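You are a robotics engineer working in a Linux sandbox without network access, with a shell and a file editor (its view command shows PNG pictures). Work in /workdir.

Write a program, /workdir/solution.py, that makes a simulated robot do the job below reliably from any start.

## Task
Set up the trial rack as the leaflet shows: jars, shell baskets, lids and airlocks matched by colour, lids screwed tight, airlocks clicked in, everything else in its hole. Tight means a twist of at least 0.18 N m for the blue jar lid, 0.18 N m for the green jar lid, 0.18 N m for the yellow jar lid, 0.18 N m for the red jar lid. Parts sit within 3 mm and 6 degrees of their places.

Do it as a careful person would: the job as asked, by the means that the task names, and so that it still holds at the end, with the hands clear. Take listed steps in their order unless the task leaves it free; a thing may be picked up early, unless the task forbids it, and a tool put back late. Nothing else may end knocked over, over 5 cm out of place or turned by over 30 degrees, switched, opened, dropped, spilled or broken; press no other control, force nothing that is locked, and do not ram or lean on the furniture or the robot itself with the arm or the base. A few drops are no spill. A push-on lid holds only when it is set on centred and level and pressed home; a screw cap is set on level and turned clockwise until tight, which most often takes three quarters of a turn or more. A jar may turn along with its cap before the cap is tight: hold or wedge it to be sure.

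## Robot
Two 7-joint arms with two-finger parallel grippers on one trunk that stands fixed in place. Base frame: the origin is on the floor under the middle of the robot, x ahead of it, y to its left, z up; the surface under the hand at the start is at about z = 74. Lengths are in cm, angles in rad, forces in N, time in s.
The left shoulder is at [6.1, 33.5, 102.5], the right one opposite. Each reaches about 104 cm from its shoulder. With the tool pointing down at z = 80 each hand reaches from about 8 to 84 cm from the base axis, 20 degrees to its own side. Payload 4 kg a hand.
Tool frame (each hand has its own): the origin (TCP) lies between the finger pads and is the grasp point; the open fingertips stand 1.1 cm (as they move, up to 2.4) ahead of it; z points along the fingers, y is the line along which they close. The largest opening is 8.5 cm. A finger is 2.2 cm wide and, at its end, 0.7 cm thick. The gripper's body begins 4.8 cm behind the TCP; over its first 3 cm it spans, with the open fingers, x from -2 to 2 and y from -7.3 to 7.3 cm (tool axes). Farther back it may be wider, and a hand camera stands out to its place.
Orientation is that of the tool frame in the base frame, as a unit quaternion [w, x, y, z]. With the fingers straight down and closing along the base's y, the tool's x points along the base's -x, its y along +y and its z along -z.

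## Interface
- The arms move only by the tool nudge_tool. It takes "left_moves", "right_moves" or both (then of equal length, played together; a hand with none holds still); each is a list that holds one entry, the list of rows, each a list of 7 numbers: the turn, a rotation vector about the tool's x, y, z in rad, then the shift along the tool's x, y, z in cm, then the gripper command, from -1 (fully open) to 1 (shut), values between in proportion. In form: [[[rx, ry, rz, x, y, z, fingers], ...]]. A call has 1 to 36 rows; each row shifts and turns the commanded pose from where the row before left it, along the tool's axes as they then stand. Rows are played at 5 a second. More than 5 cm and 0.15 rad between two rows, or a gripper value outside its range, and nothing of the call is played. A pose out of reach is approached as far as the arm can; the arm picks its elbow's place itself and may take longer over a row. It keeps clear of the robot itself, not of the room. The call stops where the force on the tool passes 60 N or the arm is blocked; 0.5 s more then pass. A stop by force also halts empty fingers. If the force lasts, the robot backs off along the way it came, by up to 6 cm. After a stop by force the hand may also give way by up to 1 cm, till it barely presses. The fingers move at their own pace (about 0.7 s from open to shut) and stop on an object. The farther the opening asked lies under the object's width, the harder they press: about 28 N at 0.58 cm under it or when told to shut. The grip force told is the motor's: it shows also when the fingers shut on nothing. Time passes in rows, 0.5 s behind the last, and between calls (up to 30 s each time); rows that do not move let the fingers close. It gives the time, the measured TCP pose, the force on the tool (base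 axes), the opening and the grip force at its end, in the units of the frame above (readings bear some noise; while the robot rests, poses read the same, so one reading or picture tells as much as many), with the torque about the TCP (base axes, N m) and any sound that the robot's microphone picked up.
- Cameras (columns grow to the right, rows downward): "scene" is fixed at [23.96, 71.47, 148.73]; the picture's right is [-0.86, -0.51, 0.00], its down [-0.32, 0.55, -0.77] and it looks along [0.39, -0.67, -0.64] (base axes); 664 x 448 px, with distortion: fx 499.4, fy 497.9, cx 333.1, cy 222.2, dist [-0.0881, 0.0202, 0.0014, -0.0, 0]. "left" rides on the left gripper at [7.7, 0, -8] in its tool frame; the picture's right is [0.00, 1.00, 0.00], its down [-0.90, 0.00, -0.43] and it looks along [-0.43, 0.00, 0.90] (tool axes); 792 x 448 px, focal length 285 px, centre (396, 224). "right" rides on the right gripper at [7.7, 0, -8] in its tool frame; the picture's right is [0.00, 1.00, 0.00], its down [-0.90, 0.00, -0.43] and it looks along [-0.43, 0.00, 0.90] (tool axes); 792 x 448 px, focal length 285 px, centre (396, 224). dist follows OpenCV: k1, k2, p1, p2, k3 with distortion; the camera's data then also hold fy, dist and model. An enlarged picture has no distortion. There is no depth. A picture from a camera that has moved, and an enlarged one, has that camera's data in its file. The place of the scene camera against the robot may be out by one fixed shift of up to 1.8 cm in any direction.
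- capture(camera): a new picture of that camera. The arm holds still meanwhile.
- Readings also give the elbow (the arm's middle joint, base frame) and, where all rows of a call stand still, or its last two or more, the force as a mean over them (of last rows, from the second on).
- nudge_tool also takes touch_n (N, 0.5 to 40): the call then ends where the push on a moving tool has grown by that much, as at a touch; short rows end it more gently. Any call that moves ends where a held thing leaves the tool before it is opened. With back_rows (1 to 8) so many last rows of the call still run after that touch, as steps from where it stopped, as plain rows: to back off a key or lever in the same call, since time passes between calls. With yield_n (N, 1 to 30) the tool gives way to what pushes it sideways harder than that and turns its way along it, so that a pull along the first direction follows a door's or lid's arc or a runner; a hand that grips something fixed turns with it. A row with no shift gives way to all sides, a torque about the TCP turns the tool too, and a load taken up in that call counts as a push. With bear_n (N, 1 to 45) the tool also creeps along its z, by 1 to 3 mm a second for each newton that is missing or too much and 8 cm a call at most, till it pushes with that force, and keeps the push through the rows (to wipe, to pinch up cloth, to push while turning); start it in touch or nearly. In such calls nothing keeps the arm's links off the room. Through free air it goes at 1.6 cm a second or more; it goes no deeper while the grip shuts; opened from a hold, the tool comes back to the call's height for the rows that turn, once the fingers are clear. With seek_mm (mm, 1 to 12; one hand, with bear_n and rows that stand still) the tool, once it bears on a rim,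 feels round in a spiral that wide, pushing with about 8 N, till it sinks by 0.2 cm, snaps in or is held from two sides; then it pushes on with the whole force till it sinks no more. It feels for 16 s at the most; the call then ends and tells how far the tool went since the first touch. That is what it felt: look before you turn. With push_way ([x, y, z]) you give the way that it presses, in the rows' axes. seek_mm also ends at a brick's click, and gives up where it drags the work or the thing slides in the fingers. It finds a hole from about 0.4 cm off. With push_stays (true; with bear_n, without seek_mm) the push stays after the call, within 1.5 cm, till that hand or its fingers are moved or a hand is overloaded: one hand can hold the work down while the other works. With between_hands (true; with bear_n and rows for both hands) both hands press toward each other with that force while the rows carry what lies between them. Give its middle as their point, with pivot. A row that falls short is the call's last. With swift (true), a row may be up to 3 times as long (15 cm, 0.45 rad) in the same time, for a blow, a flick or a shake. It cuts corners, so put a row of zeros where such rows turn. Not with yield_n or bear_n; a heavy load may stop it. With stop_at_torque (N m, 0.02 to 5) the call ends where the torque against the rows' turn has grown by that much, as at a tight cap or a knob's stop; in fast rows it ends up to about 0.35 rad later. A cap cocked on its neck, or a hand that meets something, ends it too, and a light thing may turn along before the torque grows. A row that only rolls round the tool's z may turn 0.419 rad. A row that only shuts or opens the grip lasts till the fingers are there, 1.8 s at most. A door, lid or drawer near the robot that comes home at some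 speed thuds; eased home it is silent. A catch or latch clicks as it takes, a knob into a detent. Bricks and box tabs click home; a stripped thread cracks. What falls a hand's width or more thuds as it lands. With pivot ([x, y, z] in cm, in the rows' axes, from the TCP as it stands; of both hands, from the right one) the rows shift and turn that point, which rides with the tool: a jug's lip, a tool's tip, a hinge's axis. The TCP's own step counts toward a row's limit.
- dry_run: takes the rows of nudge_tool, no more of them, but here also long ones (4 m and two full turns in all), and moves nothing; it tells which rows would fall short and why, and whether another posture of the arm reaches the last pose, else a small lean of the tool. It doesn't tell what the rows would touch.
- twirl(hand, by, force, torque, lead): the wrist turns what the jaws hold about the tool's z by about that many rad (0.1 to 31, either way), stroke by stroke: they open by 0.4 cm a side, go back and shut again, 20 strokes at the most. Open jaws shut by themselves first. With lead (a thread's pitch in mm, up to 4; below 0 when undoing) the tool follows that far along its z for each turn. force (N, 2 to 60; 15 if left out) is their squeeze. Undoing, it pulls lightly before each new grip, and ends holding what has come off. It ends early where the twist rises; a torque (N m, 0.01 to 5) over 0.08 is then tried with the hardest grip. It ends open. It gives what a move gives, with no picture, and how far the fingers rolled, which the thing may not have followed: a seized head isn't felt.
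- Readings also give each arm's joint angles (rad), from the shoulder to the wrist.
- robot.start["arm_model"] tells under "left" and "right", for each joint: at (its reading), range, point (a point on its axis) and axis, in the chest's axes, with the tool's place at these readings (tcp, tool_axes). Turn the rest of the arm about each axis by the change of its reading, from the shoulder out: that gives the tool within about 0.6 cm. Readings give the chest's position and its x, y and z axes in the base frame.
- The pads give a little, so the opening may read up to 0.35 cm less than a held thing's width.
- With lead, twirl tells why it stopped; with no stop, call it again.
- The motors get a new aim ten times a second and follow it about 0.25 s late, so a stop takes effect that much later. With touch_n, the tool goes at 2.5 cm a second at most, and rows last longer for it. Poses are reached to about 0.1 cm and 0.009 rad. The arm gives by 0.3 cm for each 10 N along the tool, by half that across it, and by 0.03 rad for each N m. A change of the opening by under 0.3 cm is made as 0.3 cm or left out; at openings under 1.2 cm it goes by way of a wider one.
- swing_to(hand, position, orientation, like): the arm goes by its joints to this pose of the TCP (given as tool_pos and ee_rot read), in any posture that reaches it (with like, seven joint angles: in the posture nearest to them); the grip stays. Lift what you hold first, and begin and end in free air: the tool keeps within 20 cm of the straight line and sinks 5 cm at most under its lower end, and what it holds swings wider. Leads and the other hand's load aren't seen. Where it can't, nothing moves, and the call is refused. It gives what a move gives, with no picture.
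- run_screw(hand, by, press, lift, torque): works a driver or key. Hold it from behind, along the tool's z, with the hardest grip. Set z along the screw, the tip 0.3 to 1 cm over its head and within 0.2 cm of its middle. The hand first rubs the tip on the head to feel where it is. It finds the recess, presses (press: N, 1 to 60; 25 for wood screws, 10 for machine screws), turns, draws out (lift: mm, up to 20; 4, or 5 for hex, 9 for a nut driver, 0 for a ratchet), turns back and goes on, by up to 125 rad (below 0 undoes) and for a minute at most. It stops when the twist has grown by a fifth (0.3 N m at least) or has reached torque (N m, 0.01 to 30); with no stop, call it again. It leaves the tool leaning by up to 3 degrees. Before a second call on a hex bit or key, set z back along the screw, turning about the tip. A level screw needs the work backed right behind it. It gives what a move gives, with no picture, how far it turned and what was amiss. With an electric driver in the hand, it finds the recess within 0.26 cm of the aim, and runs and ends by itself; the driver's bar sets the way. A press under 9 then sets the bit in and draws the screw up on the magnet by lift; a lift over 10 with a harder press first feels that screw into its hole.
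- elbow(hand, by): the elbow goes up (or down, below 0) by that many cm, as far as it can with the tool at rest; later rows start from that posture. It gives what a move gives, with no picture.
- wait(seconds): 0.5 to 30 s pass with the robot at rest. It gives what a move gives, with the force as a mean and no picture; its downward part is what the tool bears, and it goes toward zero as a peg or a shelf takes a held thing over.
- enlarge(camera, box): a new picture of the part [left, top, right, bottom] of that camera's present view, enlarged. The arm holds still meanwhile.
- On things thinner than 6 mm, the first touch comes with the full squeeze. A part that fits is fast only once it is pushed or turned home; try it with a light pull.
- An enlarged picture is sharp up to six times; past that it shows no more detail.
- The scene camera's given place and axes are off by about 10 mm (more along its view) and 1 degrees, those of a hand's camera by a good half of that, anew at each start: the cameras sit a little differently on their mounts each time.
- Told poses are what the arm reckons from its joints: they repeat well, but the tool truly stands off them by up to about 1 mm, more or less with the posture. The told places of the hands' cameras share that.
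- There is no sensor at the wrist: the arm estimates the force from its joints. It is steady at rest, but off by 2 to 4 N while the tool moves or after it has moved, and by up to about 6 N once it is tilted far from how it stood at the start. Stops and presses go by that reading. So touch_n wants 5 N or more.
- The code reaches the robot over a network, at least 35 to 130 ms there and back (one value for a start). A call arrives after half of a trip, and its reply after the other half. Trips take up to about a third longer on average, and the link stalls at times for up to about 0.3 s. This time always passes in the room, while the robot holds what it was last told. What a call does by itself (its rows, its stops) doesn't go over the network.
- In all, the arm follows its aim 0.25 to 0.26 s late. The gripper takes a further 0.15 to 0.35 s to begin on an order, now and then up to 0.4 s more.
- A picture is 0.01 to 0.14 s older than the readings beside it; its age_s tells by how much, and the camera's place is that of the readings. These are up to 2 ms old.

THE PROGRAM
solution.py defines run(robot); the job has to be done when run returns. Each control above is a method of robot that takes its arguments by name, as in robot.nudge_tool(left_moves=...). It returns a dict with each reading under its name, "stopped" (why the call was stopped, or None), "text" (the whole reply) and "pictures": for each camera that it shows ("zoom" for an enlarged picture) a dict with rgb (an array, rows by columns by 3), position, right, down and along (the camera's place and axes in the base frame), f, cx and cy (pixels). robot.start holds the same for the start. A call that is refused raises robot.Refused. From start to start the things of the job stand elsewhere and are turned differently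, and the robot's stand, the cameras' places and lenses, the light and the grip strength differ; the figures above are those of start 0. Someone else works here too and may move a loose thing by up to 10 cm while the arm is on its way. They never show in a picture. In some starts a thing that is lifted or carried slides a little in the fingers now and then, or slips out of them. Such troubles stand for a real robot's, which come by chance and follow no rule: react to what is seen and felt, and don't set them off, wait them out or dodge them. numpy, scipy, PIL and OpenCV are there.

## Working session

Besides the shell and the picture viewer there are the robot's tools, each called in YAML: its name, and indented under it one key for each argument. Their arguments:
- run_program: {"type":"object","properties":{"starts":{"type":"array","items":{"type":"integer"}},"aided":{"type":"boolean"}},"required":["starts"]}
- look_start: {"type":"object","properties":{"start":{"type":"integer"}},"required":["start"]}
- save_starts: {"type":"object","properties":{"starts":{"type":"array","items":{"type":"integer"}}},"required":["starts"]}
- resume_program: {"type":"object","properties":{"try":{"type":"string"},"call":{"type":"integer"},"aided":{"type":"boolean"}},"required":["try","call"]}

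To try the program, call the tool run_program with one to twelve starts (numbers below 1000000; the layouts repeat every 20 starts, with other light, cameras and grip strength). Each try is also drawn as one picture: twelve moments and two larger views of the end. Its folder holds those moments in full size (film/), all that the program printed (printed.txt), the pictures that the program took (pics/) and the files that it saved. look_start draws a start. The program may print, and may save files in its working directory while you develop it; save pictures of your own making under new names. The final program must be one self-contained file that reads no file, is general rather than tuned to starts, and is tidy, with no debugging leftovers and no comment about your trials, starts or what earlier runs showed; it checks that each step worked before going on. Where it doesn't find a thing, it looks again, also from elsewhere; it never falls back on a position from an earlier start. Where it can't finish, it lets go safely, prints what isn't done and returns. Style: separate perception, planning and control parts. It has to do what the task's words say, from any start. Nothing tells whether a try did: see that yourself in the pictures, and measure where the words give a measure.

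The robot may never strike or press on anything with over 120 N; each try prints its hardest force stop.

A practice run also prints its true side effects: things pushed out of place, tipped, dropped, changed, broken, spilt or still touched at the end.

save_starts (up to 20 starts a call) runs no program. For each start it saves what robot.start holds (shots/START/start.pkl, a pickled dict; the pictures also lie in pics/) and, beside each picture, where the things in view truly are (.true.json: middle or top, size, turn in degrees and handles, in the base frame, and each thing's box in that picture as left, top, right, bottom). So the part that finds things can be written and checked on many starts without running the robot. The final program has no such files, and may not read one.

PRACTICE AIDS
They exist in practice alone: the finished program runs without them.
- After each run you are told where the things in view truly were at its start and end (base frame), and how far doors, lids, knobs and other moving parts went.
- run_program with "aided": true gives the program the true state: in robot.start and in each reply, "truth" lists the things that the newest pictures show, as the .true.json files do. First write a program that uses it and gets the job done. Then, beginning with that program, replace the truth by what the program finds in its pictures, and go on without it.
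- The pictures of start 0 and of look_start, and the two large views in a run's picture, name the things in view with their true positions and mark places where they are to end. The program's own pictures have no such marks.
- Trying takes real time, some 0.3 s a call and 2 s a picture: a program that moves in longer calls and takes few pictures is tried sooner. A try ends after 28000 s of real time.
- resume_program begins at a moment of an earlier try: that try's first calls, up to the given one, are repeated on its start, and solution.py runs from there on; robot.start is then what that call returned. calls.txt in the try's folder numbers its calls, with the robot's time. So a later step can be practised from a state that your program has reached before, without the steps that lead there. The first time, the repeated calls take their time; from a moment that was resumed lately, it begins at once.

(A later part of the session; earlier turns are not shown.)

```bash
cd /workdir; cat src/60_control.py src/70_job.py
```

```text
# ======================================================================================================
# Control
# ======================================================================================================

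class Mishap(Exception):
    """A step did not go as planned."""


class Body:
    """The arms and their cameras: turns tool poses into the robot's calls, and keeps the newest readings."""

    MAX_ROWS = 36
    PICTURE = np.array([792, 448])

    def __init__(self, robot):
        self.robot = robot
        self.arms = {hand: Kinematics(hand, robot.start) for hand in HANDS}
        self.tools, self.joints, self.openings = {}, {}, {}
        self.snaps = 0
        self._note(robot.start)
        self.asked = dict(self.openings)

    def _note(self, reply):
        self.snaps += "snap" in reply["text"]
        for hand in HANDS:
            rot = Rotation.from_quat(np.roll(reply[f"{hand}_ee_rot"], -1)).as_matrix()
            self.tools[hand] = pose(reply[f"{hand}_tool_pos"], rot)
            self.joints[hand], self.openings[hand] = np.array(reply[f"{hand}_joint angles"]), reply[f"{hand}_opening"]
        return reply

    def play(self, hand, path, opening=None, **manner):
        """Takes the tool through poses, one a row, unless the call is stopped. Gives the last reply."""
        self.asked[hand] = self.asked[hand] if opening is None else opening
        steps = inverse(np.concatenate([[self.tools[hand]], path[:-1]])) @ path
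        fingers = np.clip(1 - 2 * self.asked[hand] / Gripper.MAX_OPENING, -1, 1)
        rows = np.c_[rotvec_of(steps[:, :3, :3]), steps[:, :3, 3], np.full(len(steps), fingers)]
        for batch in np.array_split(rows, 1 + (len(rows) - 1) // self.MAX_ROWS):
            reply = self._note(self.robot.nudge_tool(**{f"{hand}_moves": [batch.tolist()]}, **manner))
            if reply["stopped"]:
                break
        return reply

    def travel(self, hand, path, opening=None, **manner):
        """Follows a path that should be free."""
        reply = self.play(hand, path, opening, **manner)
        if reply["stopped"] or np.linalg.norm((self.tools[hand] - path[-1])[:3, 3]) > 1.0:
            raise Mishap(f"the {hand} hand did not get through ({reply['stopped'] or 'it fell short'})")

    def line_to(self, hand, end, step=3.5):
        return line(self.tools[hand], end, step)

    def rise(self, hand, by):
        return self.play(hand, self.line_to(hand, shifted(self.tools[hand], by * Z), 2.0))

    def stay(self, hand, opening=None, rows=1, **manner):
        return self.play(hand, np.tile(self.tools[hand], (rows, 1, 1)), opening, **manner)

    def swing(self, hand, end):
        """Takes the arm by its joints to a pose, in its preferred posture."""
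        quaternion = np.roll(Rotation.from_matrix(end[:3, :3]).as_quat(), 1)
        try:
            self._note(self.robot.swing_to(hand=hand, position=end[:3, 3].tolist(), orientation=quaternion.tolist(),
                                           like=self.arms[hand].solve(end)[0][0].tolist()))
        except self.robot.Refused:
            self.play(hand, self.line_to(hand, end))

    def twirl(self, hand, by, torque):
        return self._note(self.robot.twirl(hand=hand, by=by, force=15, torque=torque, lead=float(np.copysign(10 * THREAD_PITCH, by))))

    def picture(self, hand, target=None):
        """All that a hand's camera sees, or an enlarged picture of what is around a point."""
        if target is None:
            return self.robot.capture(camera=hand)["pictures"][hand]
        local = apply(inverse(self.tools[hand] @ Gripper.CAMERA), [target])[0]
        half = self.PICTURE / 2 / np.clip(local[2] / Gripper.FOCAL / 0.045, 1.2, 5)
        centre = np.clip(local[:2] / local[2] * Gripper.FOCAL + self.PICTURE / 2, half, self.PICTURE - half)
        box = np.r_[centre - half, centre + half].round().astype(int).tolist()
        return self.robot.enlarge(camera=hand, box=box)["pictures"]["zoom"]

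    def hulls(self, hand):
        """Sets of points around those parts of the robot that a hand's camera may see."""
        other = other_hand(hand)
        blocks = [apply(self.tools[each], Gripper.fingers(self.openings[each]).reshape(-1, 8, 3)) for each in HANDS]
        blocks.append(apply(self.tools[other], Gripper.body().reshape(-1, 8, 3)))
        elbow, wrist = self.arms[other].forward(self.joints[other][None])[1][0, [3, 5]]
        blocks.append(np.linspace(elbow, wrist, 6)[:, None] + np.array(list(itertools.product((-4.5, 4.5), repeat=3))))
        return np.concatenate(blocks)

    def holds_something(self, hand):
        return self.asked[hand] == 0 and self.openings[hand] > 0.2


class Lookout:
    """Takes the cameras round the table, and keeps the scene up to date."""

    # Places of the left tool (x, y, yaw and pitch in degrees); the right one takes their mirror images.
    FIRST_LOOKS = ((47, 20, 10, 10), (58, 10, 10, 15), (36, 30, 20, 0))                    # in the base frame
    ROUNDS = (((-12, 18, 5, 0), (-1, 19, 10, 15), (-3, 40, 25, 5), (-18, 38, 60, -10), (-4, 28, 100, -25), (0, 20, 175, -10)),
              ((-20, 6, 20, 0), (-24, 28, 80, -5), (-12, 54, 70, 0), (4, 50, 40, 5), (8, 36, 150, -5), (2, 4, 90, 0)))

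    def __init__(self, scene, body, planner):
        self.scene, self.body, self.planner = scene, body, planner
        self.balances, self.mounts = {}, {hand: np.eye(4) for hand in HANDS}

    def park(self, hand):
        """Takes an empty hand out of the way, and its arm into the preferred posture."""
        found = self.planner.route(hand, PARKS[hand], max(self.body.asked[hand], IDLE_OPENING))
        if found:
            self.body.play(hand, found[0], IDLE_OPENING)
        if np.abs(self.body.joints[hand] - self.body.arms[hand].solve(PARKS[hand])[0][0]).max() > 0.45:
            self.body.rise(hand, max(PARKS[hand][2, 3] + 2 - self.body.tools[hand][2, 3], 0))
            self.body.swing(hand, PARKS[hand])

    def view(self, hand, target=None):
        view = View(hand, self.body.picture(hand, target), self.balances[hand], self.mounts[hand], self.body.hulls(hand))
        self.body.tools[hand] = view.tool
        return view

    def _tour(self, hand, origin, stations, balance=False):
        """Views from stations about a point; the first two may set the camera's colour balance."""
        shots = []
        for x, y, yaw, pitch in stations:
            rot = tool_rot(SIDE[hand] * np.radians(yaw)) @ turn(-np.radians(pitch) * Y)
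            station = self.planner.within_reach(hand, pose(origin * [1, 1, 0] + [x, SIDE[hand] * y, 101], rot))
            found = self.planner.route(hand, station, IDLE_OPENING)
            if found:
                self.body.play(hand, found[0], IDLE_OPENING)
            shots.append((self.body.picture(hand), self.body.hulls(hand)))
        self.park(hand)
        if balance:
            self.balances[hand] = wood_balance([picture["rgb"] for picture, _ in shots[:2]])
        return [View(hand, picture, self.balances[hand], self.mounts[hand], hulls) for picture, hulls in shots]

    def _round(self, stations, balance=False):
        return [view for hand in HANDS for view in self._tour(hand, self.scene.rack.pose[:3, 3], stations, balance)]

    def find_rack(self):
        """Finds the rack, and by it how the cameras sit. Gives the views that were taken of it."""
        scene, views = self.scene, []
        for station in self.FIRST_LOOKS:
            views += [view for hand in HANDS for view in self._tour(hand, np.zeros(3), [station], balance=not views)]
            rough = find_rack(scene.rack, views, scene.rng)
            if rough is not None:
                scene.set_rack(rough)
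                near_views = self._round(self.ROUNDS[0], balance=True)
                place, mounts, sightings = calibrate(scene.rack, near_views, scene.rng)
                if sightings >= 2:
                    self.mounts = mounts
                    scene.set_rack(place)
                    return near_views
        return None

    def survey(self, views=None):
        """Checks what is known and searches for the rest; looks from other places too if something is still missing."""
        views = views or self._round(self.ROUNDS[0])
        self.scene.update(views)
        if not self.scene.is_complete():
            self.scene.update(views + self._round(self.ROUNDS[1]))

    def post(self, hand, target, beside):
        """Sends an idle hand to watch a point in line with the other hand's pads. Tells whether it got there."""
        across = beside[:3, 1] * np.copysign(1, beside[1, 1] * SIDE[hand] - 0.3 * beside[0, 1])
        path = self.planner.route_to_view(hand, target, unit(across - 0.3 * X), 0.7)
        if path is not None:
            self.body.travel(hand, path)
        return path is not None

    def close_views(self, hand, target, watched, blockers):
        """The working hand's view and, if the other hand watches, its enlarged view; both set right by the rack."""
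        views = [self.view(hand)] + ([self.view(other_hand(hand), target)] if watched else [])
        return [anchored(view, self.scene.rack, blockers) for view in views]


class Handler:
    """Takes up parts and sets them down, one hand at a time."""

    TOUCH, FIRM = 6.0, 14.0

    def __init__(self, scene, body, planner, lookout):
        self.scene, self.body, self.planner, self.lookout = scene, body, planner, lookout
        self.hand, self.load, self.watched = HANDS[0], None, False

    # ---- taking up

    def _reach(self, part, pick):
        """Brings the open fingers round a part, after a last look at it and at the loose parts near it."""
        scene, body, hand = self.scene, self.body, pick.hand
        self.hand = hand
        found = self.planner.route(hand, pick.lookout(part), pick.opening)
        if not found:
            raise Mishap(f"there is no way to the {part.name}")
        body.travel(hand, found[0], pick.opening)
        view = self.lookout.view(hand)
        lost = scene.revise([view], [other for other in scene.located() if other is not part and not scene.is_engaged(other)
                                     and np.linalg.norm(other.middle - part.middle) < 18])
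        doubt = spread(0.3, 0.002, 0.03, 0.06) if part.pose[2, 2] > 0.999 else spread(0.3, 0.03, 0.1, 0.06)
        if not scene.refit(part, [view], doubt) or lost:
            raise Mishap(f"the {(lost + [part])[0].name} is not where it was")
        hover = pick.hover(part)
        body.travel(hand, body.line_to(hand, hover))
        if body.play(hand, body.line_to(hand, part.pose @ pick.grasp, 0.48), touch_n=self.TOUCH + 2)["stopped"]:
            part.pose = None
            raise Mishap(f"the fingers met something on their way to the {part.name}")

    def take(self, part, pick):
        self._reach(part, pick)
        self.body.stay(self.hand, 0)
        if abs(self.body.openings[self.hand] - pick.grip.width + 0.1) > 0.35:
            self.body.stay(self.hand, pick.opening)
            part.pose = None
            raise Mishap(f"the fingers did not get hold of the {part.name}")
        self.load, part.pose = Load(part, inverse(pick.grasp), pick.grip), None
        self.scene.handled.add(part)
        self.scene.fastened.discard(part)

    # ---- setting down

    def _carry(self, path, **manner):
        self.body.travel(self.hand, path, **manner)
        self._check_hold()

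    def _check_hold(self):
        if not self.body.holds_something(self.hand):
            raise Mishap(f"the {self.load.part.name} slipped out of the fingers")

    def _bring(self, berth):
        """Carries the load over a berth; where it has to fit in there, the other hand comes to watch."""
        self.dismiss_watcher()
        path = self.planner.route_to_berth(self.hand, self.load, berth)
        if path is None:
            raise Mishap(f"there is no way to set the {self.load.part.name} down")
        self._carry(path)
        if berth.lead_in:
            tool = self.body.tools[self.hand]
            self.watched = self.lookout.post(other_hand(self.hand), self.load.at(tool).pose[:3, 3], tool)

    def _measure(self):
        """Looks how the load sits in the fingers, and gives it at its true pose."""
        self._check_hold()
        held, solids = self.load.at(self.body.tools[self.hand]), self.scene.solids()
        own, *others = self.lookout.close_views(self.hand, held.pose[:3, 3], self.watched, solids + [held])
        place, support = fit_held(self.load.at(own.tool), own.tool, [own.variant(own.all_labels), *others], solids, self.scene.rng)
        if support > 0.5:
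            self.load.pose = inverse(own.tool) @ place
        return self.load.at(own.tool)

    def _line_up(self, berth):
        """Sets the load exactly over its berth, and gives the tool's pose that will seat it."""
        for _ in range(5):
            goal = berth.correction(self._measure()) @ self.body.tools[self.hand]
            over = shifted(goal, (berth.lead_in + HOVER) * Z)
            error = twist_between(self.body.tools[self.hand], over, 0 * X)
            size = max(np.linalg.norm(error[:2]), abs(error[2]) / 2, 8 * np.linalg.norm(error[3:]))
            if size > 1.5:
                self._bring(berth)
                continue
            self._carry(self.body.line_to(self.hand, over))
            if size < 0.35:
                return goal
        raise Mishap(f"the {self.load.part.name} could not be lined up")

    def _touch(self, goal):
        """Goes down till the load meets something; gives how far the tool then is over its goal."""
        self.body.play(self.hand, self.body.line_to(self.hand, shifted(goal, -1.5 * Z), 0.3), touch_n=self.TOUCH)
        self._check_hold()
        return self.body.tools[self.hand][2, 3] - goal[2, 3]

    def _bear(self, goal, force, **manner):
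        """Presses straight down; gives how far the tool then is over its goal."""
        down = self.body.tools[self.hand][:3, :3].T @ -Z
        self.body.stay(self.hand, rows=6, bear_n=force, push_way=down.tolist(), **manner)
        self._check_hold()
        return self.body.tools[self.hand][2, 3] - goal[2, 3]

    def _click_in(self, goal, force):
        snaps = self.body.snaps
        for extra in (0, 7):
            gap = self._bear(goal, force + extra)
            if self.body.snaps > snaps:
                self.scene.fastened.add(self.load.part)
                return 0
        return gap

    def _lower(self, goal, berth, feel):
        """Lowers the load; tells whether it went in. It may feel round for the hole where it meets the rim."""
        snaps, gap = self.body.snaps, self._touch(goal)
        if not berth.lead_in:
            return gap < 1.0
        if feel and gap > berth.lead_in - 0.3:
            gap = self._bear(goal, self.TOUCH + 3, seek_mm=4)
        if berth.push and self.body.snaps > snaps:
            self.scene.fastened.add(self.load.part)
            gap = 0
        elif berth.push and gap < berth.lead_in + 0.4:
            gap = self._click_in(goal, berth.push)
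        elif 0.2 < gap < berth.lead_in - 0.4:
            gap = self._bear(goal, self.FIRM)
        return -0.6 < gap < max(0.4, berth.lead_in - 1.0)

    def _let_go(self, berth):
        """Opens the fingers, lifts them off and looks whether the part has stayed."""
        part, grip = self.load.part, self.load.grip
        part.pose, self.load = self.load.at(self.body.tools[self.hand]).pose, None
        self.body.stay(self.hand, grip.width + 2 * RELEASE_GAP)
        part.pose = berth.correction(part) @ part.pose
        self._leave(part)

    def _leave(self, part):
        top = apply(part.pose, part.model.skin)[:, 2].max()
        self.body.rise(self.hand, top + 5.0 - self.body.tools[self.hand][2, 3])
        views = self.lookout.close_views(self.hand, part.middle, self.watched, self.scene.solids())
        if not self.scene.refit(part, views, spread(0.2, 0.03, 0.3, 0.05)):
            raise Mishap(f"the {part.name} did not stay where it was put")

    def place(self, berth):
        self._bring(berth)
        for attempt in range(4):
            goal = self._line_up(berth)
            if self._lower(goal, berth, feel=attempt >= 1):
                return self._let_go(berth)
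            self._carry(self.body.line_to(self.hand, shifted(goal, (berth.lead_in + HOVER) * Z), 1.5))
        raise Mishap(f"the {self.load.part.name} did not go in")

    def press_home(self, part, pick):
        """Grips a part that is in line with its seat but not home, and pushes it down."""
        berth = self.planner.berth(part)
        gap = self.scene.height_over_seat(part)
        self.take(part, pick)
        goal = shifted(self.body.tools[self.hand], -gap * Z)
        if berth.push:
            self._click_in(goal, berth.push)
        else:
            self._bear(goal, self.FIRM)
        self._let_go(berth)

    # ---- screwing

    def _twirl(self):
        for _ in range(3):
            if "torque asked for" in self.body.twirl(self.hand, 12, LID_TORQUE)["text"]:
                return True
        return False

    def _stroke(self, lid, screwing):
        """Turns the lid stroke by stroke with a leaning tool, till the twist rises."""
        body, hand = self.body, self.hand
        for _ in range(12):
            frames = lid.pose @ screwing.stroke
            frames = shifted(frames, -np.outer(np.arange(len(frames)), Z) * THREAD_PITCH / len(AZIMUTHS))
            body.stay(hand, 0)
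            path = np.concatenate([line(a, b, roll=0.05) for a, b in zip(frames, frames[1:])])
            reply = body.play(hand, path, stop_at_torque=LID_TORQUE)
            body.stay(hand, screwing.pick.opening)
            reached = np.argmin(np.linalg.norm(frames[:, :3, 0] - body.tools[hand][:3, 0], axis=1))
            lid.pose = shifted(lid.pose, (frames[reached] - frames[0])[2, 3] * Z)
            if reply["stopped"]:
                return True
            back = lid.pose @ screwing.stroke[::-1]
            body.travel(hand, np.concatenate([line(a, b) for a, b in zip([body.tools[hand], *back], back)]))
        return False

    def screw_down(self, lid, screwing):
        """Turns a lid till it is tight; that counts only at the end of its thread."""
        self._reach(lid, screwing.pick)
        start = self.body.tools[self.hand][2, 3]
        lid_pose = lid.pose
        tight = self._twirl() if screwing.upright else self._stroke(lid, screwing)
        lid.pose = shifted(lid_pose, (self.body.tools[self.hand][2, 3] - start) * Z)
        self.body.stay(self.hand, screwing.pick.opening)
        self._leave(lid)
        if tight and self.scene.height_over_seat(lid) < LID_TIGHT_SEAT - LID.seat + 0.25:
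            self.scene.fastened.add(lid)

    # ---- leaving off

    def dismiss_watcher(self):
        if self.watched:
            self.watched = False
            self.lookout.park(other_hand(self.hand))

    def withdraw(self):
        self.dismiss_watcher()
        self.lookout.park(self.hand)

    def recover(self):
        """After a mishap: sets down what is still held, frees the fingers and withdraws."""
        body, hand = self.body, self.hand
        if self.load:
            body.stay(hand, rows=4)
            held = self.load.at(body.tools[hand])
            for rest in self.planner.resting_places(held, held.middle):
                if self.load and body.holds_something(hand):
                    with contextlib.suppress(Mishap):
                        self.place(rest)
        if self.load and body.holds_something(hand):
            self.dismiss_watcher()
            body.play(hand, body.line_to(hand, shifted(body.tools[hand], -25 * Z), 0.5), touch_n=self.TOUCH)
            body.stay(hand, body.openings[hand] + 2 * RELEASE_GAP)
        self.load = None
        body.rise(hand, max(98 - body.tools[hand][2, 3], 0))
        for each in (other_hand(hand), hand):
            self.lookout.park(each)
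        self.watched = False

# ======================================================================================================
# The job
# ======================================================================================================

class Job:
    """Works through the leaflet's steps. What is to be done next always follows from the scene as it was last seen."""

    MAX_ATTEMPTS = 7

    def __init__(self, robot):
        self.scene, self.body = Scene(np.random.default_rng(0)), Body(robot)
        self.planner = Planner(self.scene, self.body)
        self.lookout = Lookout(self.scene, self.body, self.planner)
        self.handler = Handler(self.scene, self.body, self.planner, self.lookout)
        self.attempts = Counter()

    def undone(self):
        return [part for part in self.scene.parts if not self.scene.is_done(part)]

    def due(self):
        """The parts of the first step that can still be worked on."""
        undone = self.undone()
        open_parts = [part for part in undone if self.attempts[part] < self.MAX_ATTEMPTS and self.scene.below(part) not in undone]
        return next(filter(None, ([part for part in open_parts if part.kind in step] for step in STEPS)), [])

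    def _tighten(self, lid):
        self.attempts[lid] += 1
        screwing = next(self.planner.screwings(lid), None)
        if screwing:
            self.handler.screw_down(lid, screwing)

    def _press(self, part):
        self.attempts[part] += 1
        move = self.planner.best_move(part, self.planner.berth(part))
        if move:
            self.handler.press_home(part, move.pick)

    def _transfer(self, parts):
        move = self.planner.next_move(parts)
        self.attempts.update([move.part] if move and move.part in parts else parts)
        if not move:
            raise Mishap(f"there is no way to take up the {parts[0].name}")
        self.handler.take(move.part, move.pick)
        self.handler.place(move.berth)

    def advance(self, parts):
        """Does one piece of work on one of the parts."""
        engaged = next(filter(self.scene.is_engaged, parts), None)
        located = [part for part in parts if part.pose is not None]
        if engaged and engaged.kind is LID and self.scene.is_seated(engaged):
            self._tighten(engaged)
        elif engaged:
            self._press(engaged)
        elif located:
            self._transfer(located)
        else:
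            self.attempts.update(3 * parts)
            raise Mishap(f"the {parts[0].name} is not to be seen")
        self.handler.withdraw()

    def work(self):
        for hand in HANDS:
            self.lookout.park(hand)
        views = self.lookout.find_rack()
        if not views:
            print("The rack was not found.")
            return
        self.lookout.survey(views)
        while self.due():
            try:
                self.advance(self.due())
                if not self.due():
                    self.lookout.survey()
            except Mishap as mishap:
                print(f"Looking again: {mishap}.")
                self.handler.recover()
                self.lookout.survey()


def run(robot):
    job = Job(robot)
    try:
        job.work()
    except robot.Refused as refusal:
        print(f"Stopping, since a call was refused: {refusal}")
        job.handler.recover()
    undone = [part.name for part in job.undone()]
    print("Not done: " + ", ".join(undone) + "." if undone else "The trial rack is set up.")
```

```bash
cd /workdir; cat tools/dev.py; cat tools/exp_lid.py; cat tools/build.py tools/ed.py
```

```text
# ---- development logging (never part of the final program)
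import pickle as _pickle, time as _time
np.set_printoptions(precision=2,suppress=True,linewidth=200)
_G=globals(); _S={'t':0,'n':0,'pics':0,'truth':{}}
_TN={'funnel':'small pink funnel','bottle':'small vinegar bottle','marker':'batch marker','cup':'dosing cup'}
def _tname(p): return _TN.get(p.name) or f"{p.colour} "+{'jar':'trial jar','basket':'shell basket','lid':'jar lid','airlock':'airlock'}[p.kind.name]
_f=open('dev.txt','w')
def _p(*a):
    print(f"[{_S['n']} {_S['t']:.0f}s]",*a,file=_f,flush=True)
def _tr(p):
    t=_S['truth'].get(_tname(p))
    return f" truth{np.array(t['centre'])} tilt{t['tilt']} yaw{t['yaw']}" if t else ''
def _desc(p):
    return f"{p.name} "+('None' if p.pose is None else f"{p.middle} tilt{np.degrees(angle_between(p.pose[:3,2],Z)):.1f} yaw{np.degrees(rotvec_of(p.pose[:3,:3])[2]):.0f}")+_tr(p)
class _Robot:
    def __init__(s,r): s._r=r; s.start=r.start; s.Refused=r.Refused
    def __getattr__(s,name):
        def call(**kw):
            r=getattr(s._r,name)(**kw); _S['n']+=1; _S['t']=r.get('time_s',_S['t'])
            if 'truth' in r: _S['truth']={t['name']:t for t in r['truth']}
            for p in r.get('pictures',{}).values(): p['index']=_S['pics']; _S['pics']+=1
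            extra=[l for l in r['text'].split('\n') if l and not l.startswith(('left_','right_','chest','time_s','left joints','right joints'))]
            opts={k:v for k,v in kw.items() if not k.endswith('_moves') and k not in('like','orientation','position','push_way')}
            if name not in('capture','enlarge') and (extra or set(opts)-{'touch_n','hand'}):
                h=kw.get('hand') or ('left' if 'left_moves' in kw else 'right')
                _p('  call',name,h,opts,r[h+'_tool_pos'],'F',r[h+'_ft_force'],'T',r[h+'_torque'],'o',r[h+'_opening'],['touch' if 'force on the tool changed' in e else e[:150] for e in extra])
            return r
        return call
def _wrap(owner,name,after=None,before=None):
    fn=owner[name] if isinstance(owner,dict) else getattr(owner,name)
    def w(*a,**k):
        pre=before(*a,**k) if before else None
        t=_time.process_time()
        try: r=fn(*a,**k)
        except Mishap as m:
            if not getattr(m,'told',0): _p('MISHAP',m); m.told=1
            raise
        _S['dt']=_time.process_time()-t
        if after: after(r,pre,*a,**k)
        return r
    if isinstance(owner,dict): owner[name]=w
    else: setattr(owner,name,w)
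def _dump(tag,obj): _pickle.dump(obj,open(f"{tag}_{_S['n']}.pkl",'wb'))
def _state(sc): return dict(rack=sc.rack.pose,leaflet=sc.leaflet.pose,parts={p.name:p.pose for p in sc.parts},handled=[p.name for p in sc.handled])
_wrap(_G,'anchored',lambda r,pre,view,rack,b:_p('  anchor',view.hand,'none' if r is view else (twist_between(rack.pose,r.camera@inverse(view.camera)@rack.pose,0*X)*[1,1,1,57,57,57])))
_wrap(_G,'fit_held',lambda r,pre,th,tool,views,b,rng:_p('  held',len(views),'sup %.2f'%r[1],'in tool',twist_between(inverse(tool)@th.pose,inverse(tool)@r[0],th.model.middle)*[1,1,1,57,57,57],_desc(th.at(r[0]))))
_wrap(_G,'calibrate',lambda r,pre,*a:_p('calibrate',r[0][:3,3],r[2],{h:twist_between(np.eye(4),m,0*X)*[1,1,1,57,57,57] for h,m in r[1].items()}))
def _refit_pre(sc,part,views,doubt): return part.pose
def _refit(r,pre,sc,part,views,doubt):
    place,ev=fit_edges(part.at(pre),views,sc.solids(part),doubt,(8,5,3,2,2))
    _p('  refit',len(views),'sup %.2f n%d share %.2f'%(ev.support,ev.expected,colour_share(part.at(place),views,sc.solids(part))),twist_between(pre,place,part.model.middle)*[1,1,1,57,57,57],_desc(part),'over %.2f'%sc.height_over_seat(part))
_wrap(Scene,'refit',_refit,_refit_pre)
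_wrap(Scene,'revise',lambda r,pre,*a:r and _p('  LOST',[p.name+_tr(p) for p in r]))
_wrap(Scene,'update',lambda r,pre,sc,views:_p('update %.0fs'%_S['dt'],len(views),'missing',[p.name for p in sc.parts if p.pose is None],'found',[_desc(p) for p in sc.parts if p.pose is not None and p.name in pre and (len(pre)<20 or p.pose[2,2]<.999)]),lambda sc,views:[p.name for p in sc.parts if p.pose is None])
_wrap(Planner,'next_move',lambda r,pre,pl,parts:_p('MOVE %.1fs'%_S['dt'],r and (_desc(r.part),r.pick.hand,'cost %.1f tilt %.0f'%(r.pick.cost,np.degrees(np.arccos(np.clip(-r.pick.grasp[2,2],-1,1)))),r.pick.grip.height,r.pick.opening,'seat' if r.berth.lead_in else f'REST {r.berth.pose[:3,3]} {r.berth.pose[:3,2]}')))
_wrap(Handler,'_touch',lambda r,pre,h,goal:_p('  touch gap %.2f'%r))
_wrap(Handler,'_bear',lambda r,pre,h,goal,f,**k:_p('  bear',f,k,'gap %.2f'%r))
_wrap(Handler,'take',lambda r,pre,h,part,pick:_p('  took',h.body.openings[h.hand]))
_wrap(Handler,'screw_down',lambda r,pre,h,lid,s:_p('SCREWED',lid.name,s.upright,lid in h.scene.fastened))
_wrap(Handler,'press_home',before=lambda h,part,pick:_p('PRESS',part.name))
_wrap(Lookout,'post',lambda r,pre,*a:r or _p('  NO WATCHER'))
_wrap(View,'__init__',lambda r,pre,v,hand,picture,balance,*a:v.__dict__.update(index=picture['index'],balance=balance))
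_cases=[]
def _case(kind,views,**kw):
    _cases.append(dict(kind=kind,n=_S['n'],views=[(v.index,v.hand,v.balance,v.camera,v.tool,v.hulls.astype('f4')) for v in views],state=_state(_S['job'].scene),truth=_S['truth'],**kw))
_wrap(_G,'fit_held',before=lambda th,tool,views,b,rng:_case('held',views,part=th.name,pose=th.pose,tool=tool))
_wrap(Scene,'refit',before=lambda sc,part,views,doubt:_case('refit',views,part=part.name,doubt=doubt))
_wrap(Scene,'update',before=lambda sc,views:_case('update',views))
_wrap(Job,'__init__',lambda r,pre,job,robot:_S.update(job=job))
def _checkpoint(job,parts):
    _dump('state',dict(_state(job.scene),fastened=[p.name for p in job.scene.fastened],mounts=job.lookout.mounts,balances=job.lookout.balances,attempts={p.name:n for p,n in job.attempts.items()},arm_model=job.body.robot.start['arm_model']))
    _pickle.dump(_cases,open('cases.pkl','wb'))
_wrap(Job,'advance',before=_checkpoint)
def _restore(robot,file):
    st=_pickle.load(open(file,'rb')); robot.start=dict(robot.start)
    robot.start['arm_model']=st.get('arm_model') or _pickle.load(open('/workdir/shots/0/start.pkl','rb'))['arm_model']
    job=Job(robot); sc=job.scene; sc.set_rack(st['rack']); sc.leaflet.pose=st['leaflet']
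    for p in sc.parts:
        p.pose=st['parts'][p.name]
        if p.name in st['handled']: sc.handled.add(p)
        if p.name in st.get('fastened',st.get('tight')): sc.fastened.add(p)
    job.lookout.mounts,job.lookout.balances=st['mounts'],st['balances']; job.body.asked={h:1.4 for h in HANDS}
    return job
_run=run
def run(robot):
    try:
        if robot.start['time_s']>1: resumed(_Robot(robot))
        else: _run(_Robot(robot))
    finally:
        _p('END cpu %.0f'%_time.process_time()); _pickle.dump(_cases,open('cases.pkl','wb'))
def resumed(robot):
    job=_restore(robot,'/workdir/runs/011_start0/state_231.pkl'); sc=job.scene; H=job.handler; B=job.body
    P={p.name:p for p in sc.parts}
    def yaw(lid):
        B.picture(H.hand); _p('   TRUTH',_S['truth'].get(_tname(lid)))
    lid=P['green lid']; job.advance([lid])
    lean=next(s for s in job.planner.screwings(lid) if not s.upright)
    H.screw_down(lid,lean); yaw(lid)
    for name in ('green lid','blue lid'):
        lid=P[name]; H.withdraw()
        H._reach(lid,next(job.planner.screwings(lid)).pick); yaw(lid)
        for t in ((0.18,0.27,0.35) if name=='green lid' else (0.18,0.27,0.35,0.45,0.6,0.8,1.1,1.5)):
            B.twirl(H.hand,1.5,t); yaw(lid)
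        if name=='green lid':
            for t in (0.1,0.18,0.25,0.35):
                B.twirl(H.hand,-0.4,t); yaw(lid)
        B.stay(H.hand,6.3); B.rise(H.hand,8)
#!/usr/bin/env python3
"""build.py [extra files...]: concatenates src/*.py (+ extras) into solution.py and lib.py"""
import glob,sys,os
os.chdir('/workdir')
body=''.join(open(f).read() for f in sorted(glob.glob('src/[0-9]*.py')))
open('tools/lib.py','w').write(body)
open('solution.py','w').write(body.rstrip('\n')+'\n'+''.join('\n\n'+open(f).read() for f in sys.argv[1:]))
def sub(f,a,b,n=1):
    import glob
    f=glob.glob(f'/workdir/src/{f}*.py')[0] if '/' not in f else f
    s=open(f).read(); assert s.count(a)>=1,(f,a); assert n==0 or s.count(a)==1,('many',f,a); open(f,'w').write(s.replace(a,b))
def between(f,a,b,new):
    """replace from a up to (not including) b; b=None: to the end"""
    import glob
    f=glob.glob(f'/workdir/src/{f}*.py')[0] if '/' not in f else f
    s=open(f).read(); i=s.index(a); j=len(s) if b is None else s.index(b,i); open(f,'w').write(s[:i]+new+s[j:])
```

```bash
cd /workdir; grep -v "anchor" runs/013_start1/dev.txt | cut -c1-230 | head -120
```

```text
[36 79s] calibrate [58.98  0.04 77.94] 6 {'left': array([-0.3 , -0.56,  0.11,  0.51,  0.28,  0.01]), 'right': array([ 0.05,  0.04,  0.1 , -0.03, -0.55,  0.41])}
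[36 79s] update 21s 12 missing [] found ['yellow jar [73.53 32.02 78.52] tilt125.2 yaw83 truth[73.2 32.  78.2] tilt53 yaw89.0']
[36 79s] MOVE 0.2s ('blue jar [ 65.35 -22.55  78.9 ] tilt0.0 yaw-7 truth[ 65.3 -22.6  78.9] tilt0 yaw83.0', 'right', 'cost 0.8 tilt 10', 5.2, 6.6, 'seat')
[38 106s]   refit 1 sup 0.40 n31 share 0.08 [ 0.02  0.04  0.   -0.   -0.    1.59] blue jar None truth[ 62.6 -21.1  78.9] tilt0 yaw83.0 over inf
[38 106s] MISHAP the blue jar is not where it was
[71 167s] update 3s 12 missing [] found ['blue jar [ 62.62 -21.1   78.93] tilt0.0 yaw-7 truth[ 62.6 -21.1  78.9] tilt0 yaw83.0']
[71 167s] MOVE 0.2s ('blue jar [ 62.62 -21.1   78.93] tilt0.0 yaw-7 truth[ 62.6 -21.1  78.9] tilt0 yaw83.0', 'right', 'cost 0.8 tilt 10', 5.2, 6.6, 'seat')
[73 175s]   refit 1 sup 0.85 n35 share 0.17 [-0.01  0.17 -0.   -0.   -0.    0.38] blue jar None truth[ 62.6 -21.1  78.9] tilt0 yaw83.0 over inf
[73 175s] MISHAP the blue jar is not where it was
[104 233s] update 4s 12 missing [] found ['blue jar [ 62.62 -21.1   78.91] tilt0.0 yaw173 truth[ 62.6 -21.1  78.9] tilt0 yaw83.0']
[104 233s] MOVE 0.2s ('blue jar [ 62.62 -21.1   78.91] tilt0.0 yaw173 truth[ 62.6 -21.1  78.9] tilt0 yaw83.0', 'right', 'cost 0.8 tilt 10', 5.2, 6.6, 'seat')
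[106 242s]   refit 1 sup 0.85 n35 share 0.12 [-0.02  0.   -0.    0.01 -0.   -0.22] blue jar None truth[ 62.6 -21.1  78.9] tilt0 yaw83.0 over inf
[106 242s] MISHAP the blue jar is not where it was
[137 300s] update 3s 12 missing [] found ['blue jar [ 62.62 -21.09  78.93] tilt0.0 yaw173 truth[ 62.6 -21.1  78.9] tilt0 yaw83.0']
[137 300s] MOVE 0.1s ('blue jar [ 62.62 -21.09  78.93] tilt0.0 yaw173 truth[ 62.6 -21.1  78.9] tilt0 yaw83.0', 'right', 'cost 0.8 tilt 10', 5.2, 6.6, 'seat')
[139 308s]   refit 1 sup 0.79 n35 share 0.12 [-0.01 -0.01  0.    0.01 -0.01  0.17] blue jar None truth[ 62.6 -21.1  78.9] tilt0 yaw83.0 over inf
[139 308s] MISHAP the blue jar is not where it was
[170 365s] update 3s 12 missing [] found ['blue jar [ 62.61 -21.09  78.93] tilt0.0 yaw-7 truth[ 62.6 -21.1  78.9] tilt0 yaw83.0']
[170 365s] MOVE 0.1s ('blue jar [ 62.61 -21.09  78.93] tilt0.0 yaw-7 truth[ 62.6 -21.1  78.9] tilt0 yaw83.0', 'right', 'cost 0.8 tilt 10', 5.2, 6.6, 'seat')
[172 373s]   refit 1 sup 0.86 n39 share 0.12 [-0.02  0.06 -0.01  0.    0.01 -0.21] blue jar None truth[ 62.6 -21.1  78.9] tilt0 yaw83.0 over inf
[172 373s] MISHAP the blue jar is not where it was
[205 435s] update 4s 12 missing [] found ['blue jar [ 62.62 -21.1   78.92] tilt0.0 yaw-97 truth[ 62.6 -21.1  78.9] tilt0 yaw83.0']
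[205 435s] MOVE 0.2s ('blue jar [ 62.62 -21.1   78.92] tilt0.0 yaw-97 truth[ 62.6 -21.1  78.9] tilt0 yaw83.0', 'right', 'cost 0.8 tilt 10', 5.2, 6.6, 'seat')
[207 444s]   refit 1 sup 0.79 n35 share 0.12 [ 0.01 -0.   -0.    0.01  0.   -0.02] blue jar None truth[ 62.6 -21.1  78.9] tilt0 yaw83.0 over inf
[207 444s] MISHAP the blue jar is not where it was
[236 499s] update 3s 12 missing [] found ['blue jar [ 62.61 -21.09  78.93] tilt0.0 yaw-7 truth[ 62.6 -21.1  78.9] tilt0 yaw83.0']
[236 499s] MOVE 0.1s ('blue jar [ 62.61 -21.09  78.93] tilt0.0 yaw-7 truth[ 62.6 -21.1  78.9] tilt0 yaw83.0', 'right', 'cost 0.8 tilt 10', 5.2, 6.6, 'seat')
[238 507s]   refit 1 sup 0.85 n35 share 0.12 [-0.01  0.15 -0.   -0.   -0.01  0.28] blue jar None truth[ 62.6 -21.1  78.9] tilt0 yaw83.0 over inf
[238 507s] MISHAP the blue jar is not where it was
[271 568s] update 3s 12 missing [] found ['blue jar [ 62.62 -21.1   78.93] tilt0.0 yaw-7 truth[ 62.6 -21.1  78.9] tilt0 yaw83.0']
[271 568s] MOVE 0.1s ('green jar [65.85 22.54 78.91] tilt0.0 yaw-152 truth[65.9 22.5 78.9] tilt0 yaw-152.0', 'left', 'cost 0.5 tilt 0', 5.2, 6.6, 'seat')
[273 575s]   refit 1 sup 0.83 n32 share 0.64 [ 0.   -0.04 -0.01  0.   -0.    0.43] green jar [65.86 22.49 78.91] tilt0.0 yaw-151 truth[65.9 22.5 78.9] tilt0 yaw-152.0 over inf
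[276 582s]   took 5.02
[280 590s]   held 2 sup 0.94 in tool [-0.06  0.06  0.15  0.07  0.01 -0.05] green jar [61.93  4.39 83.81] tilt0.1 yaw-180 truth[61.9  4.3 83.9] tilt0 yaw-180.0
[282 595s]   call nudge_tool left {'touch_n': 6.0} [61.92, 4.23, 82.27] F [0.8, 0.5, 1.3] T [0.02, 0.05, -0.03] o 5.02 ['touch']
[282 595s]   touch gap -0.10
[286 598s]   refit 2 sup 0.75 n88 share 0.92 [-0.03  0.1  -0.21  0.16  1.68  0.98] green jar [61.94  4.39 79.53] tilt1.7 yaw-179 truth[62.   4.2 79.7] tilt0 yaw-180.0 over -0.21
[288 608s] MOVE 0.5s ('red jar [ 63.09 -30.95  78.9 ] tilt0.0 yaw-180 truth[ 63.  -31.   78.9] tilt0 yaw-90.0', 'right', 'cost 0.4 tilt 0', 5.2, 6.6, 'seat')
[290 613s]   refit 1 sup 0.83 n32 share 0.88 [-0.07  0.13 -0.01 -0.    0.   -0.09] red jar [ 63.02 -30.83  78.89] tilt0.0 yaw-180 truth[ 63.  -31.   78.9] tilt0 yaw-90.0 over inf
[293 620s]   took 5.02
[297 627s]   held 2 sup 0.85 in tool [ 0.03 -0.01  0.01  0.36  0.16  0.38] red jar [ 61.97 -12.78  83.89] tilt0.4 yaw180 truth[ 62.  -12.7  84. ] tilt0 yaw-90.0
[299 633s]   call nudge_tool right {'touch_n': 6.0} [61.99, -12.64, 82.17] F [-0.9, -0.6, 1.8] T [0.08, -0.16, 0.1] o 5.02 ['touch']
[299 633s]   touch gap -0.08
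[303 636s]   refit 2 sup 0.82 n76 share 0.98 [-0.03 -0.   -0.05 -0.06  0.18 -0.09] red jar [ 61.97 -12.71  79.69] tilt0.2 yaw-180 truth[ 61.9 -12.8  79.7] tilt0 yaw-90.0 over -0.05
[305 646s] MOVE 12.0s ('yellow jar [73.53 32.02 78.52] tilt125.2 yaw83 truth[73.2 32.  78.2] tilt53 yaw89.0', 'left', 'cost 3.2 tilt 75', 4.7, 6.6, 'REST [45.91 35.02 77.47] [0. 1. 0.]')
[307 662s]   refit 1 sup 0.88 n36 share 1.00 [-0.   -0.04 -0.1   0.22 -1.24 -0.08] yellow jar [73.53 31.98 78.42] tilt126.4 yaw81 truth[73.2 32.  78.2] tilt53 yaw89.0 over inf
[310 670s]   took 5.02
[312 676s]   held 1 sup 0.90 in tool [ -1.57   0.04   0.78  -0.1  -15.69   0.91] yellow jar [45.81 40.23 78.19] tilt74.2 yaw75 truth[45.9 39.3 79.4] tilt89 yaw0.0
[314 678s]   held 1 sup 0.95 in tool [-0.01  0.    0.    0.   -0.17  0.06] yellow jar [45.86 39.   79.42] tilt90.0 yaw69 truth[46.  38.5 80.8] tilt73 yaw0.0
[316 683s]   call nudge_tool left {'touch_n': 6.0} [45.95, 39.14, 78.99] F [-1.3, -0.3, -0.1] T [0.03, -0.18, 0.14] o 5.02 ['touch']
[316 683s]   touch gap -0.45
[319 685s]   refit 1 sup 0.25 n36 share 0.42 [-0.04  0.01 -0.22 -0.65 -0.05 -0.4 ] yellow jar None truth[46.  37.9 77.4] tilt90 yaw2.0 over inf
[319 685s] MISHAP the yellow jar did not stay where it was put
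[352 745s] update 3s 12 missing [] found ['yellow jar [45.94 37.94 77.35] tilt89.5 yaw-68 truth[46.  37.9 77.4] tilt90 yaw2.0']
[352 745s] MOVE 0.5s ('yellow jar [45.94 37.94 77.35] tilt89.5 yaw-68 truth[46.  37.9 77.4] tilt90 yaw2.0', 'left', 'cost 2.3 tilt 50', 5.2, 6.6, 'seat')
[354 752s]   refit 1 sup 0.83 n32 share 0.96 [ 0.01  0.18 -0.04  0.79  0.67  0.03] yellow jar [45.95 38.12 77.32] tilt90.3 yaw-68 truth[46.  37.9 77.4] tilt90 yaw2.0 over inf
[357 760s]   took 5.02
[361 771s]   held 2 sup 0.78 in tool [-0.05 -0.18 -0.06 -0.14  1.1  -0.45] yellow jar [61.88 -4.05 84.02] tilt1.1 yaw0 truth[61.8 -4.3 84.2] tilt0 yaw91.0
[363 775s]   call nudge_tool left {'touch_n': 6.0} [61.16, -4.44, 83.6] F [-2.5, -0.6, 2.4] T [0.07, 0.17, -0.13] o 5.02 ['touch']
[363 775s]   touch gap 1.81
[366 776s]   held 2 sup 0.84 in tool [-0.03 -0.02  0.03 -0.02 -0.15 -0.03] yellow jar [61.89 -4.18 83.88] tilt0.4 yaw0 truth[61.8 -4.4 84.1] tilt1 yaw90.0
[368 780s]   call nudge_tool left {'touch_n': 6.0} [61.12, -4.42, 83.56] F [-2.6, 0.7, 2.6] T [0.12, -0.03, -0.08] o 5.02 ['touch']
[368 780s]   touch gap 1.73
[369 782s]   call nudge_tool left {'bear_n': 14.0} [61.13, -4.35, 81.62] F [1.7, 0.9, 2.2] T [0.09, 0.08, -0.11] o 5.02 []
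[369 782s]   bear 14.0 {} gap -0.21
[373 785s]   refit 2 sup 0.87 n43 share 0.93 [-0.04 -0.03 -0.1  -0.22  0.4   0.87] yellow jar [61.94 -4.24 79.64] tilt0.5 yaw1 truth[61.9 -4.3 79.7] tilt0 yaw90.0 over -0.10
[377 800s] MOVE 0.2s ('green basket [ 55.06 -30.96  78.5 ] tilt0.0 yaw-12 truth[ 55.  -31.   78.5] tilt0 yaw-90.0', 'right', 'cost 0.2 tilt 0', 6.6, 6.0, 'seat')
[379 804s]   refit 1 sup 0.97 n115 share 0.86 [-0.08  0.11  0.   -0.01 -0.04  0.  ] green basket [ 54.98 -30.86  78.5 ] tilt0.0 yaw-12 truth[ 55.  -31.   78.5] tilt0 yaw-90.0 over inf
[382 810s]   took 4.39
[386 819s]   held 2 sup 0.90 in tool [ 0.12 -0.04 -0.03 -0.17  0.53  0.  ] green basket [62.06  4.28 89.39] tilt0.8 yaw-15 truth[62.1  4.2 89.4] tilt1 yaw-93.0
[388 826s]   call nudge_tool right {'touch_n': 6.0} [61.82, 4.47, 85.95] F [-0.5, 0.4, 2.4] T [-0.06, -0.08, 0.0] o 4.39 ['touch']
[388 826s]   touch gap -0.00
[392 829s]   refit 2 sup 0.93 n195 share 0.88 [-0.01  0.03 -0.02  0.37 -0.31  0.01] green basket [61.94  4.39 81.53] tilt0.5 yaw-15 truth[61.9  4.4 81.5] tilt0 yaw-93.0 over -0.02
[394 839s] MOVE 0.1s ('yellow basket [ 54.53 -22.93  78.5 ] tilt0.0 yaw-103 truth[ 54.5 -23.   78.5] tilt0 yaw-90.0', 'right', 'cost 0.1 tilt 0', 6.6, 6.0, 'seat')
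[396 844s]   refit 1 sup 0.69 n115 share 0.61 [-0.1   0.08 -0.01 -0.   -0.02  0.  ] yellow basket [ 54.43 -22.85  78.49] tilt0.0 yaw-103 truth[ 54.5 -23.   78.5] tilt0 yaw-90.0 over inf
[399 850s]   took 4.39
[403 857s]   held 2 sup 0.63 in tool [ 0.15 -0.05 -0.01 -0.12  0.38  0.  ] yellow basket [62.18 -4.29 89.4 ] tilt0.6 yaw-105 truth[62.2 -4.3 89.4] tilt1 yaw-93.0
[405 865s]   call nudge_tool right {'touch_n': 6.0} [61.84, -4.15, 85.95] F [-3.0, 0.0, 3.9] T [0.0, -0.48, 0.15] o 4.39 ['touch']
[405 865s]   touch gap 0.01
[409 868s]   refit 2 sup 0.86 n164 share 0.90 [-0.01  0.04 -0.04  0.13 -0.03 -0.  ] yellow basket [61.95 -4.19 81.5 ] tilt0.1 yaw-105 truth[61.9 -4.2 81.5] tilt0 yaw-93.0 over -0.04
[411 878s] MOVE 0.5s ('red basket [55.84 35.91 78.47] tilt0.0 yaw-22 truth[55.9 35.9 78.5] tilt0 yaw-119.0', 'left', 'cost 0.5 tilt 10', 6.6, 6.0, 'seat')
[413 882s]   refit 1 sup 0.95 n116 share 0.92 [-0.03 -0.04  0.   -0.   -0.03  0.01] red basket [55.81 35.86 78.48] tilt0.0 yaw-22 truth[55.9 35.9 78.5] tilt0 yaw-119.0 over inf
[416 888s]   took 4.39
[420 897s]   held 2 sup 0.69 in tool [ 0.19 -0.01  0.02  0.18  1.33  0.05] red basket [ 62.37 -12.67  89.22] tilt1.0 yaw-15 truth[ 62.3 -12.7  89.1] tilt1 yaw-112.0
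[422 905s]   call nudge_tool left {'touch_n': 6.0} [61.54, -12.83, 85.94] F [-0.4, 1.1, 0.0] T [-0.05, -0.04, -0.15] o 4.39 ['touch']
[422 905s]   touch gap 0.06
[426 908s]   refit 2 sup 0.96 n167 share 0.97 [-0.15 -0.1   0.03 -0.22  0.06 -0.  ] red basket [ 61.83 -12.81  81.57] tilt0.2 yaw-15 truth[ 61.8 -12.8  81.5] tilt0 yaw-112.0 over 0.03
[428 918s] MOVE 0.2s ('green lid [ 41.81 -15.01  76.85] tilt0.0 yaw102 truth[ 41.8 -15.   76.8] tilt0 yaw-5.0', 'right', 'cost 0.0 tilt 0', 2.0, 7.0, 'seat')
[430 923s]   refit 1 sup 0.97 n117 share 0.80 [-0.06  0.14 -0.01 -0.01 -0.06  0.  ] green lid [ 41.74 -14.86  76.84] tilt0.1 yaw102 truth[ 41.8 -15.   76.8] tilt0 yaw-5.0 over inf
[433 931s]   took 5.41
[437 939s]   held 2 sup 0.79 in tool [ 0.02 -0.02  0.06 -0.17  0.8   0.  ] green lid [61.95  4.27 89.06] tilt0.7 yaw105 truth[62.   4.3 89.1] tilt0 yaw-2.0
[439 944s]   call nudge_tool right {'touch_n': 6.0} [61.92, 4.4, 86.2] F [-1.0, -0.4, 3.2] T [0.09, -0.17, 0.17] o 5.41 ['touch']
[439 944s]   touch gap -0.05
[443 947s]   refit 2 sup 0.89 n202 share 0.93 [-0.02 -0.03 -0.08  0.03 -0.56 -0.01] green lid [61.93  4.33 85.01] tilt0.6 yaw105 truth[61.9  4.3 85. ] tilt0 yaw-2.0 over -0.08
[449 966s]   refit 1 sup 0.93 n120 share 0.92 [-0.12  0.   -0.01 -0.08 -0.   -0.66] green lid [61.81  4.33 85.  ] tilt0.6 yaw104 truth[61.9  4.3 85. ] tilt0 yaw-2.0 over -0.09
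[452 1024s]   call twirl left {'hand': 'left', 'by': 12, 'force': 15, 'torque': 0.27, 'lead': 3.0} [61.94, 4.34, 85.69] F [0.2, 0.4, -1.5] T [0.11, 0.11, -0.11] o 6.67 ['fingers rolled: 9.128', 'strokes: 6', 'stopped: the twist at
[455 1026s]   refit 1 sup 0.91 n112 share 0.79 [ 0.17 -0.05 -0.24 -1.4   1.18 -0.03] green lid [61.98  4.29 84.4 ] tilt1.6 yaw104 truth[62.   4.2 84.4] tilt0 yaw177.0 over -0.70
[455 1026s] SCREWED green lid True True
[458 1034s] MOVE 0.2s ('yellow lid [ 41.52 -24.51  76.8 ] tilt0.0 yaw9', 'right', 'cost 0.0 tilt 0', 2.0, 7.0, 'seat')
[460 1039s]   refit 1 sup 0.93 n115 share 0.73 [-0.07  0.12 -0.01  0.   -0.03  0.01] yellow lid [ 41.45 -24.39  76.79] tilt0.0 yaw9 over inf
[463 1047s]   took 5.41
[467 1055s]   held 2 sup 0.73 in tool [ 0.08 -0.04  0.05 -0.23  0.76  0.  ] yellow lid [62.   -4.25 89.03] tilt0.7 yaw15
[469 1061s]   call nudge_tool right {'touch_n': 6.0} [61.94, -4.16, 86.2] F [-2.8, 0.1, 2.5] T [-0.05, -0.45, 0.17] o 5.41 ['touch']
[469 1061s]   touch gap -0.07
[473 1063s]   refit 2 sup 0.82 n201 share 0.95 [-0.03 -0.01 -0.13 -0.08 -0.21  0.01] yellow lid [61.93 -4.21 84.97] tilt0.2 yaw15 over -0.13
[477 1079s]   refit 1 sup 0.86 n117 share 0.97 [-0.07  0.04  0.01  0.03 -0.02  0.13] yellow lid [61.86 -4.17 84.97] tilt0.2 yaw15 over -0.12
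[480 1129s]   call twirl right {'hand': 'right', 'by': 12, 'force': 15, 'torque': 0.27, 'lead': 3.0} [61.98, -4.1, 85.51] F [-0.5, 2.0, 1.8] T [-0.13, -0.19, 0.09] o 6.73 ['fingers rolled: 9.285', 'strokes: 5', 'stopped: the twist
[483 1131s]   refit 1 sup 0.94 n111 share 0.95 [ 0.15 -0.04 -0.1  -0.57 -0.22 -0.01] yellow lid [62.01 -4.21 84.39] tilt0.8 yaw15 over -0.71
[483 1131s] SCREWED yellow lid True True
[484 1137s] MOVE 0.8s ('red lid [41.24 19.99 76.81] tilt0.0 yaw-44', 'left', 'cost 0.3 tilt 10', 2.0, 7.0, 'seat')
[486 1142s]   refit 1 sup 0.82 n113 share 0.93 [-0.02  0.06 -0.02 -0.05  0.   -0.01] red lid [41.22 20.06 76.79] tilt0.1 yaw-44 over inf
[489 1150s]   took 5.41
[493 1158s]   held 2 sup 0.87 in tool [-0.03  0.01  0.05 -0.    0.84  0.  ] red lid [ 61.86 -12.84  89.1 ] tilt1.0 yaw-30
[495 1163s]   call nudge_tool left {'touch_n': 6.0} [61.8, -12.57, 86.18] F [2.8, -0.2, 1.0] T [0.0, -0.02, 0.04] o 5.41 ['touch']
[495 1163s]   touch gap 0.05
[499 1166s]   refit 2 sup 0.90 n187 share 0.97 [ 0.09  0.04 -0.14 -0.43 -0.36 -0.02] red lid [ 61.97 -12.73  84.95] tilt0.6 yaw-30 over -0.14
[503 1181s]   refit 1 sup 0.87 n117 share 0.97 [-0.12 -0.02  0.    0.03 -0.    0.19] red lid [ 61.85 -12.75  84.95] tilt0.6 yaw-30 over -0.14
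[506 1230s]   call twirl right {'hand': 'right', 'by': 12, 'force': 15, 'torque': 0.27, 'lead': 3.0} [61.94, -12.68, 85.55] F [-2.2, 0.2, 2.3] T [0.07, -0.24, 0.03] o 6.77 ['fingers rolled: 9.006', 'strokes: 5', 'stopped: the twis
[509 1232s]   refit 1 sup 0.95 n111 share 0.97 [ 0.1   0.08 -0.05 -0.33 -0.17 -0.02] red lid [ 61.95 -12.67  84.41] tilt0.9 yaw-30 over -0.69
[509 1232s] SCREWED red lid True True
```

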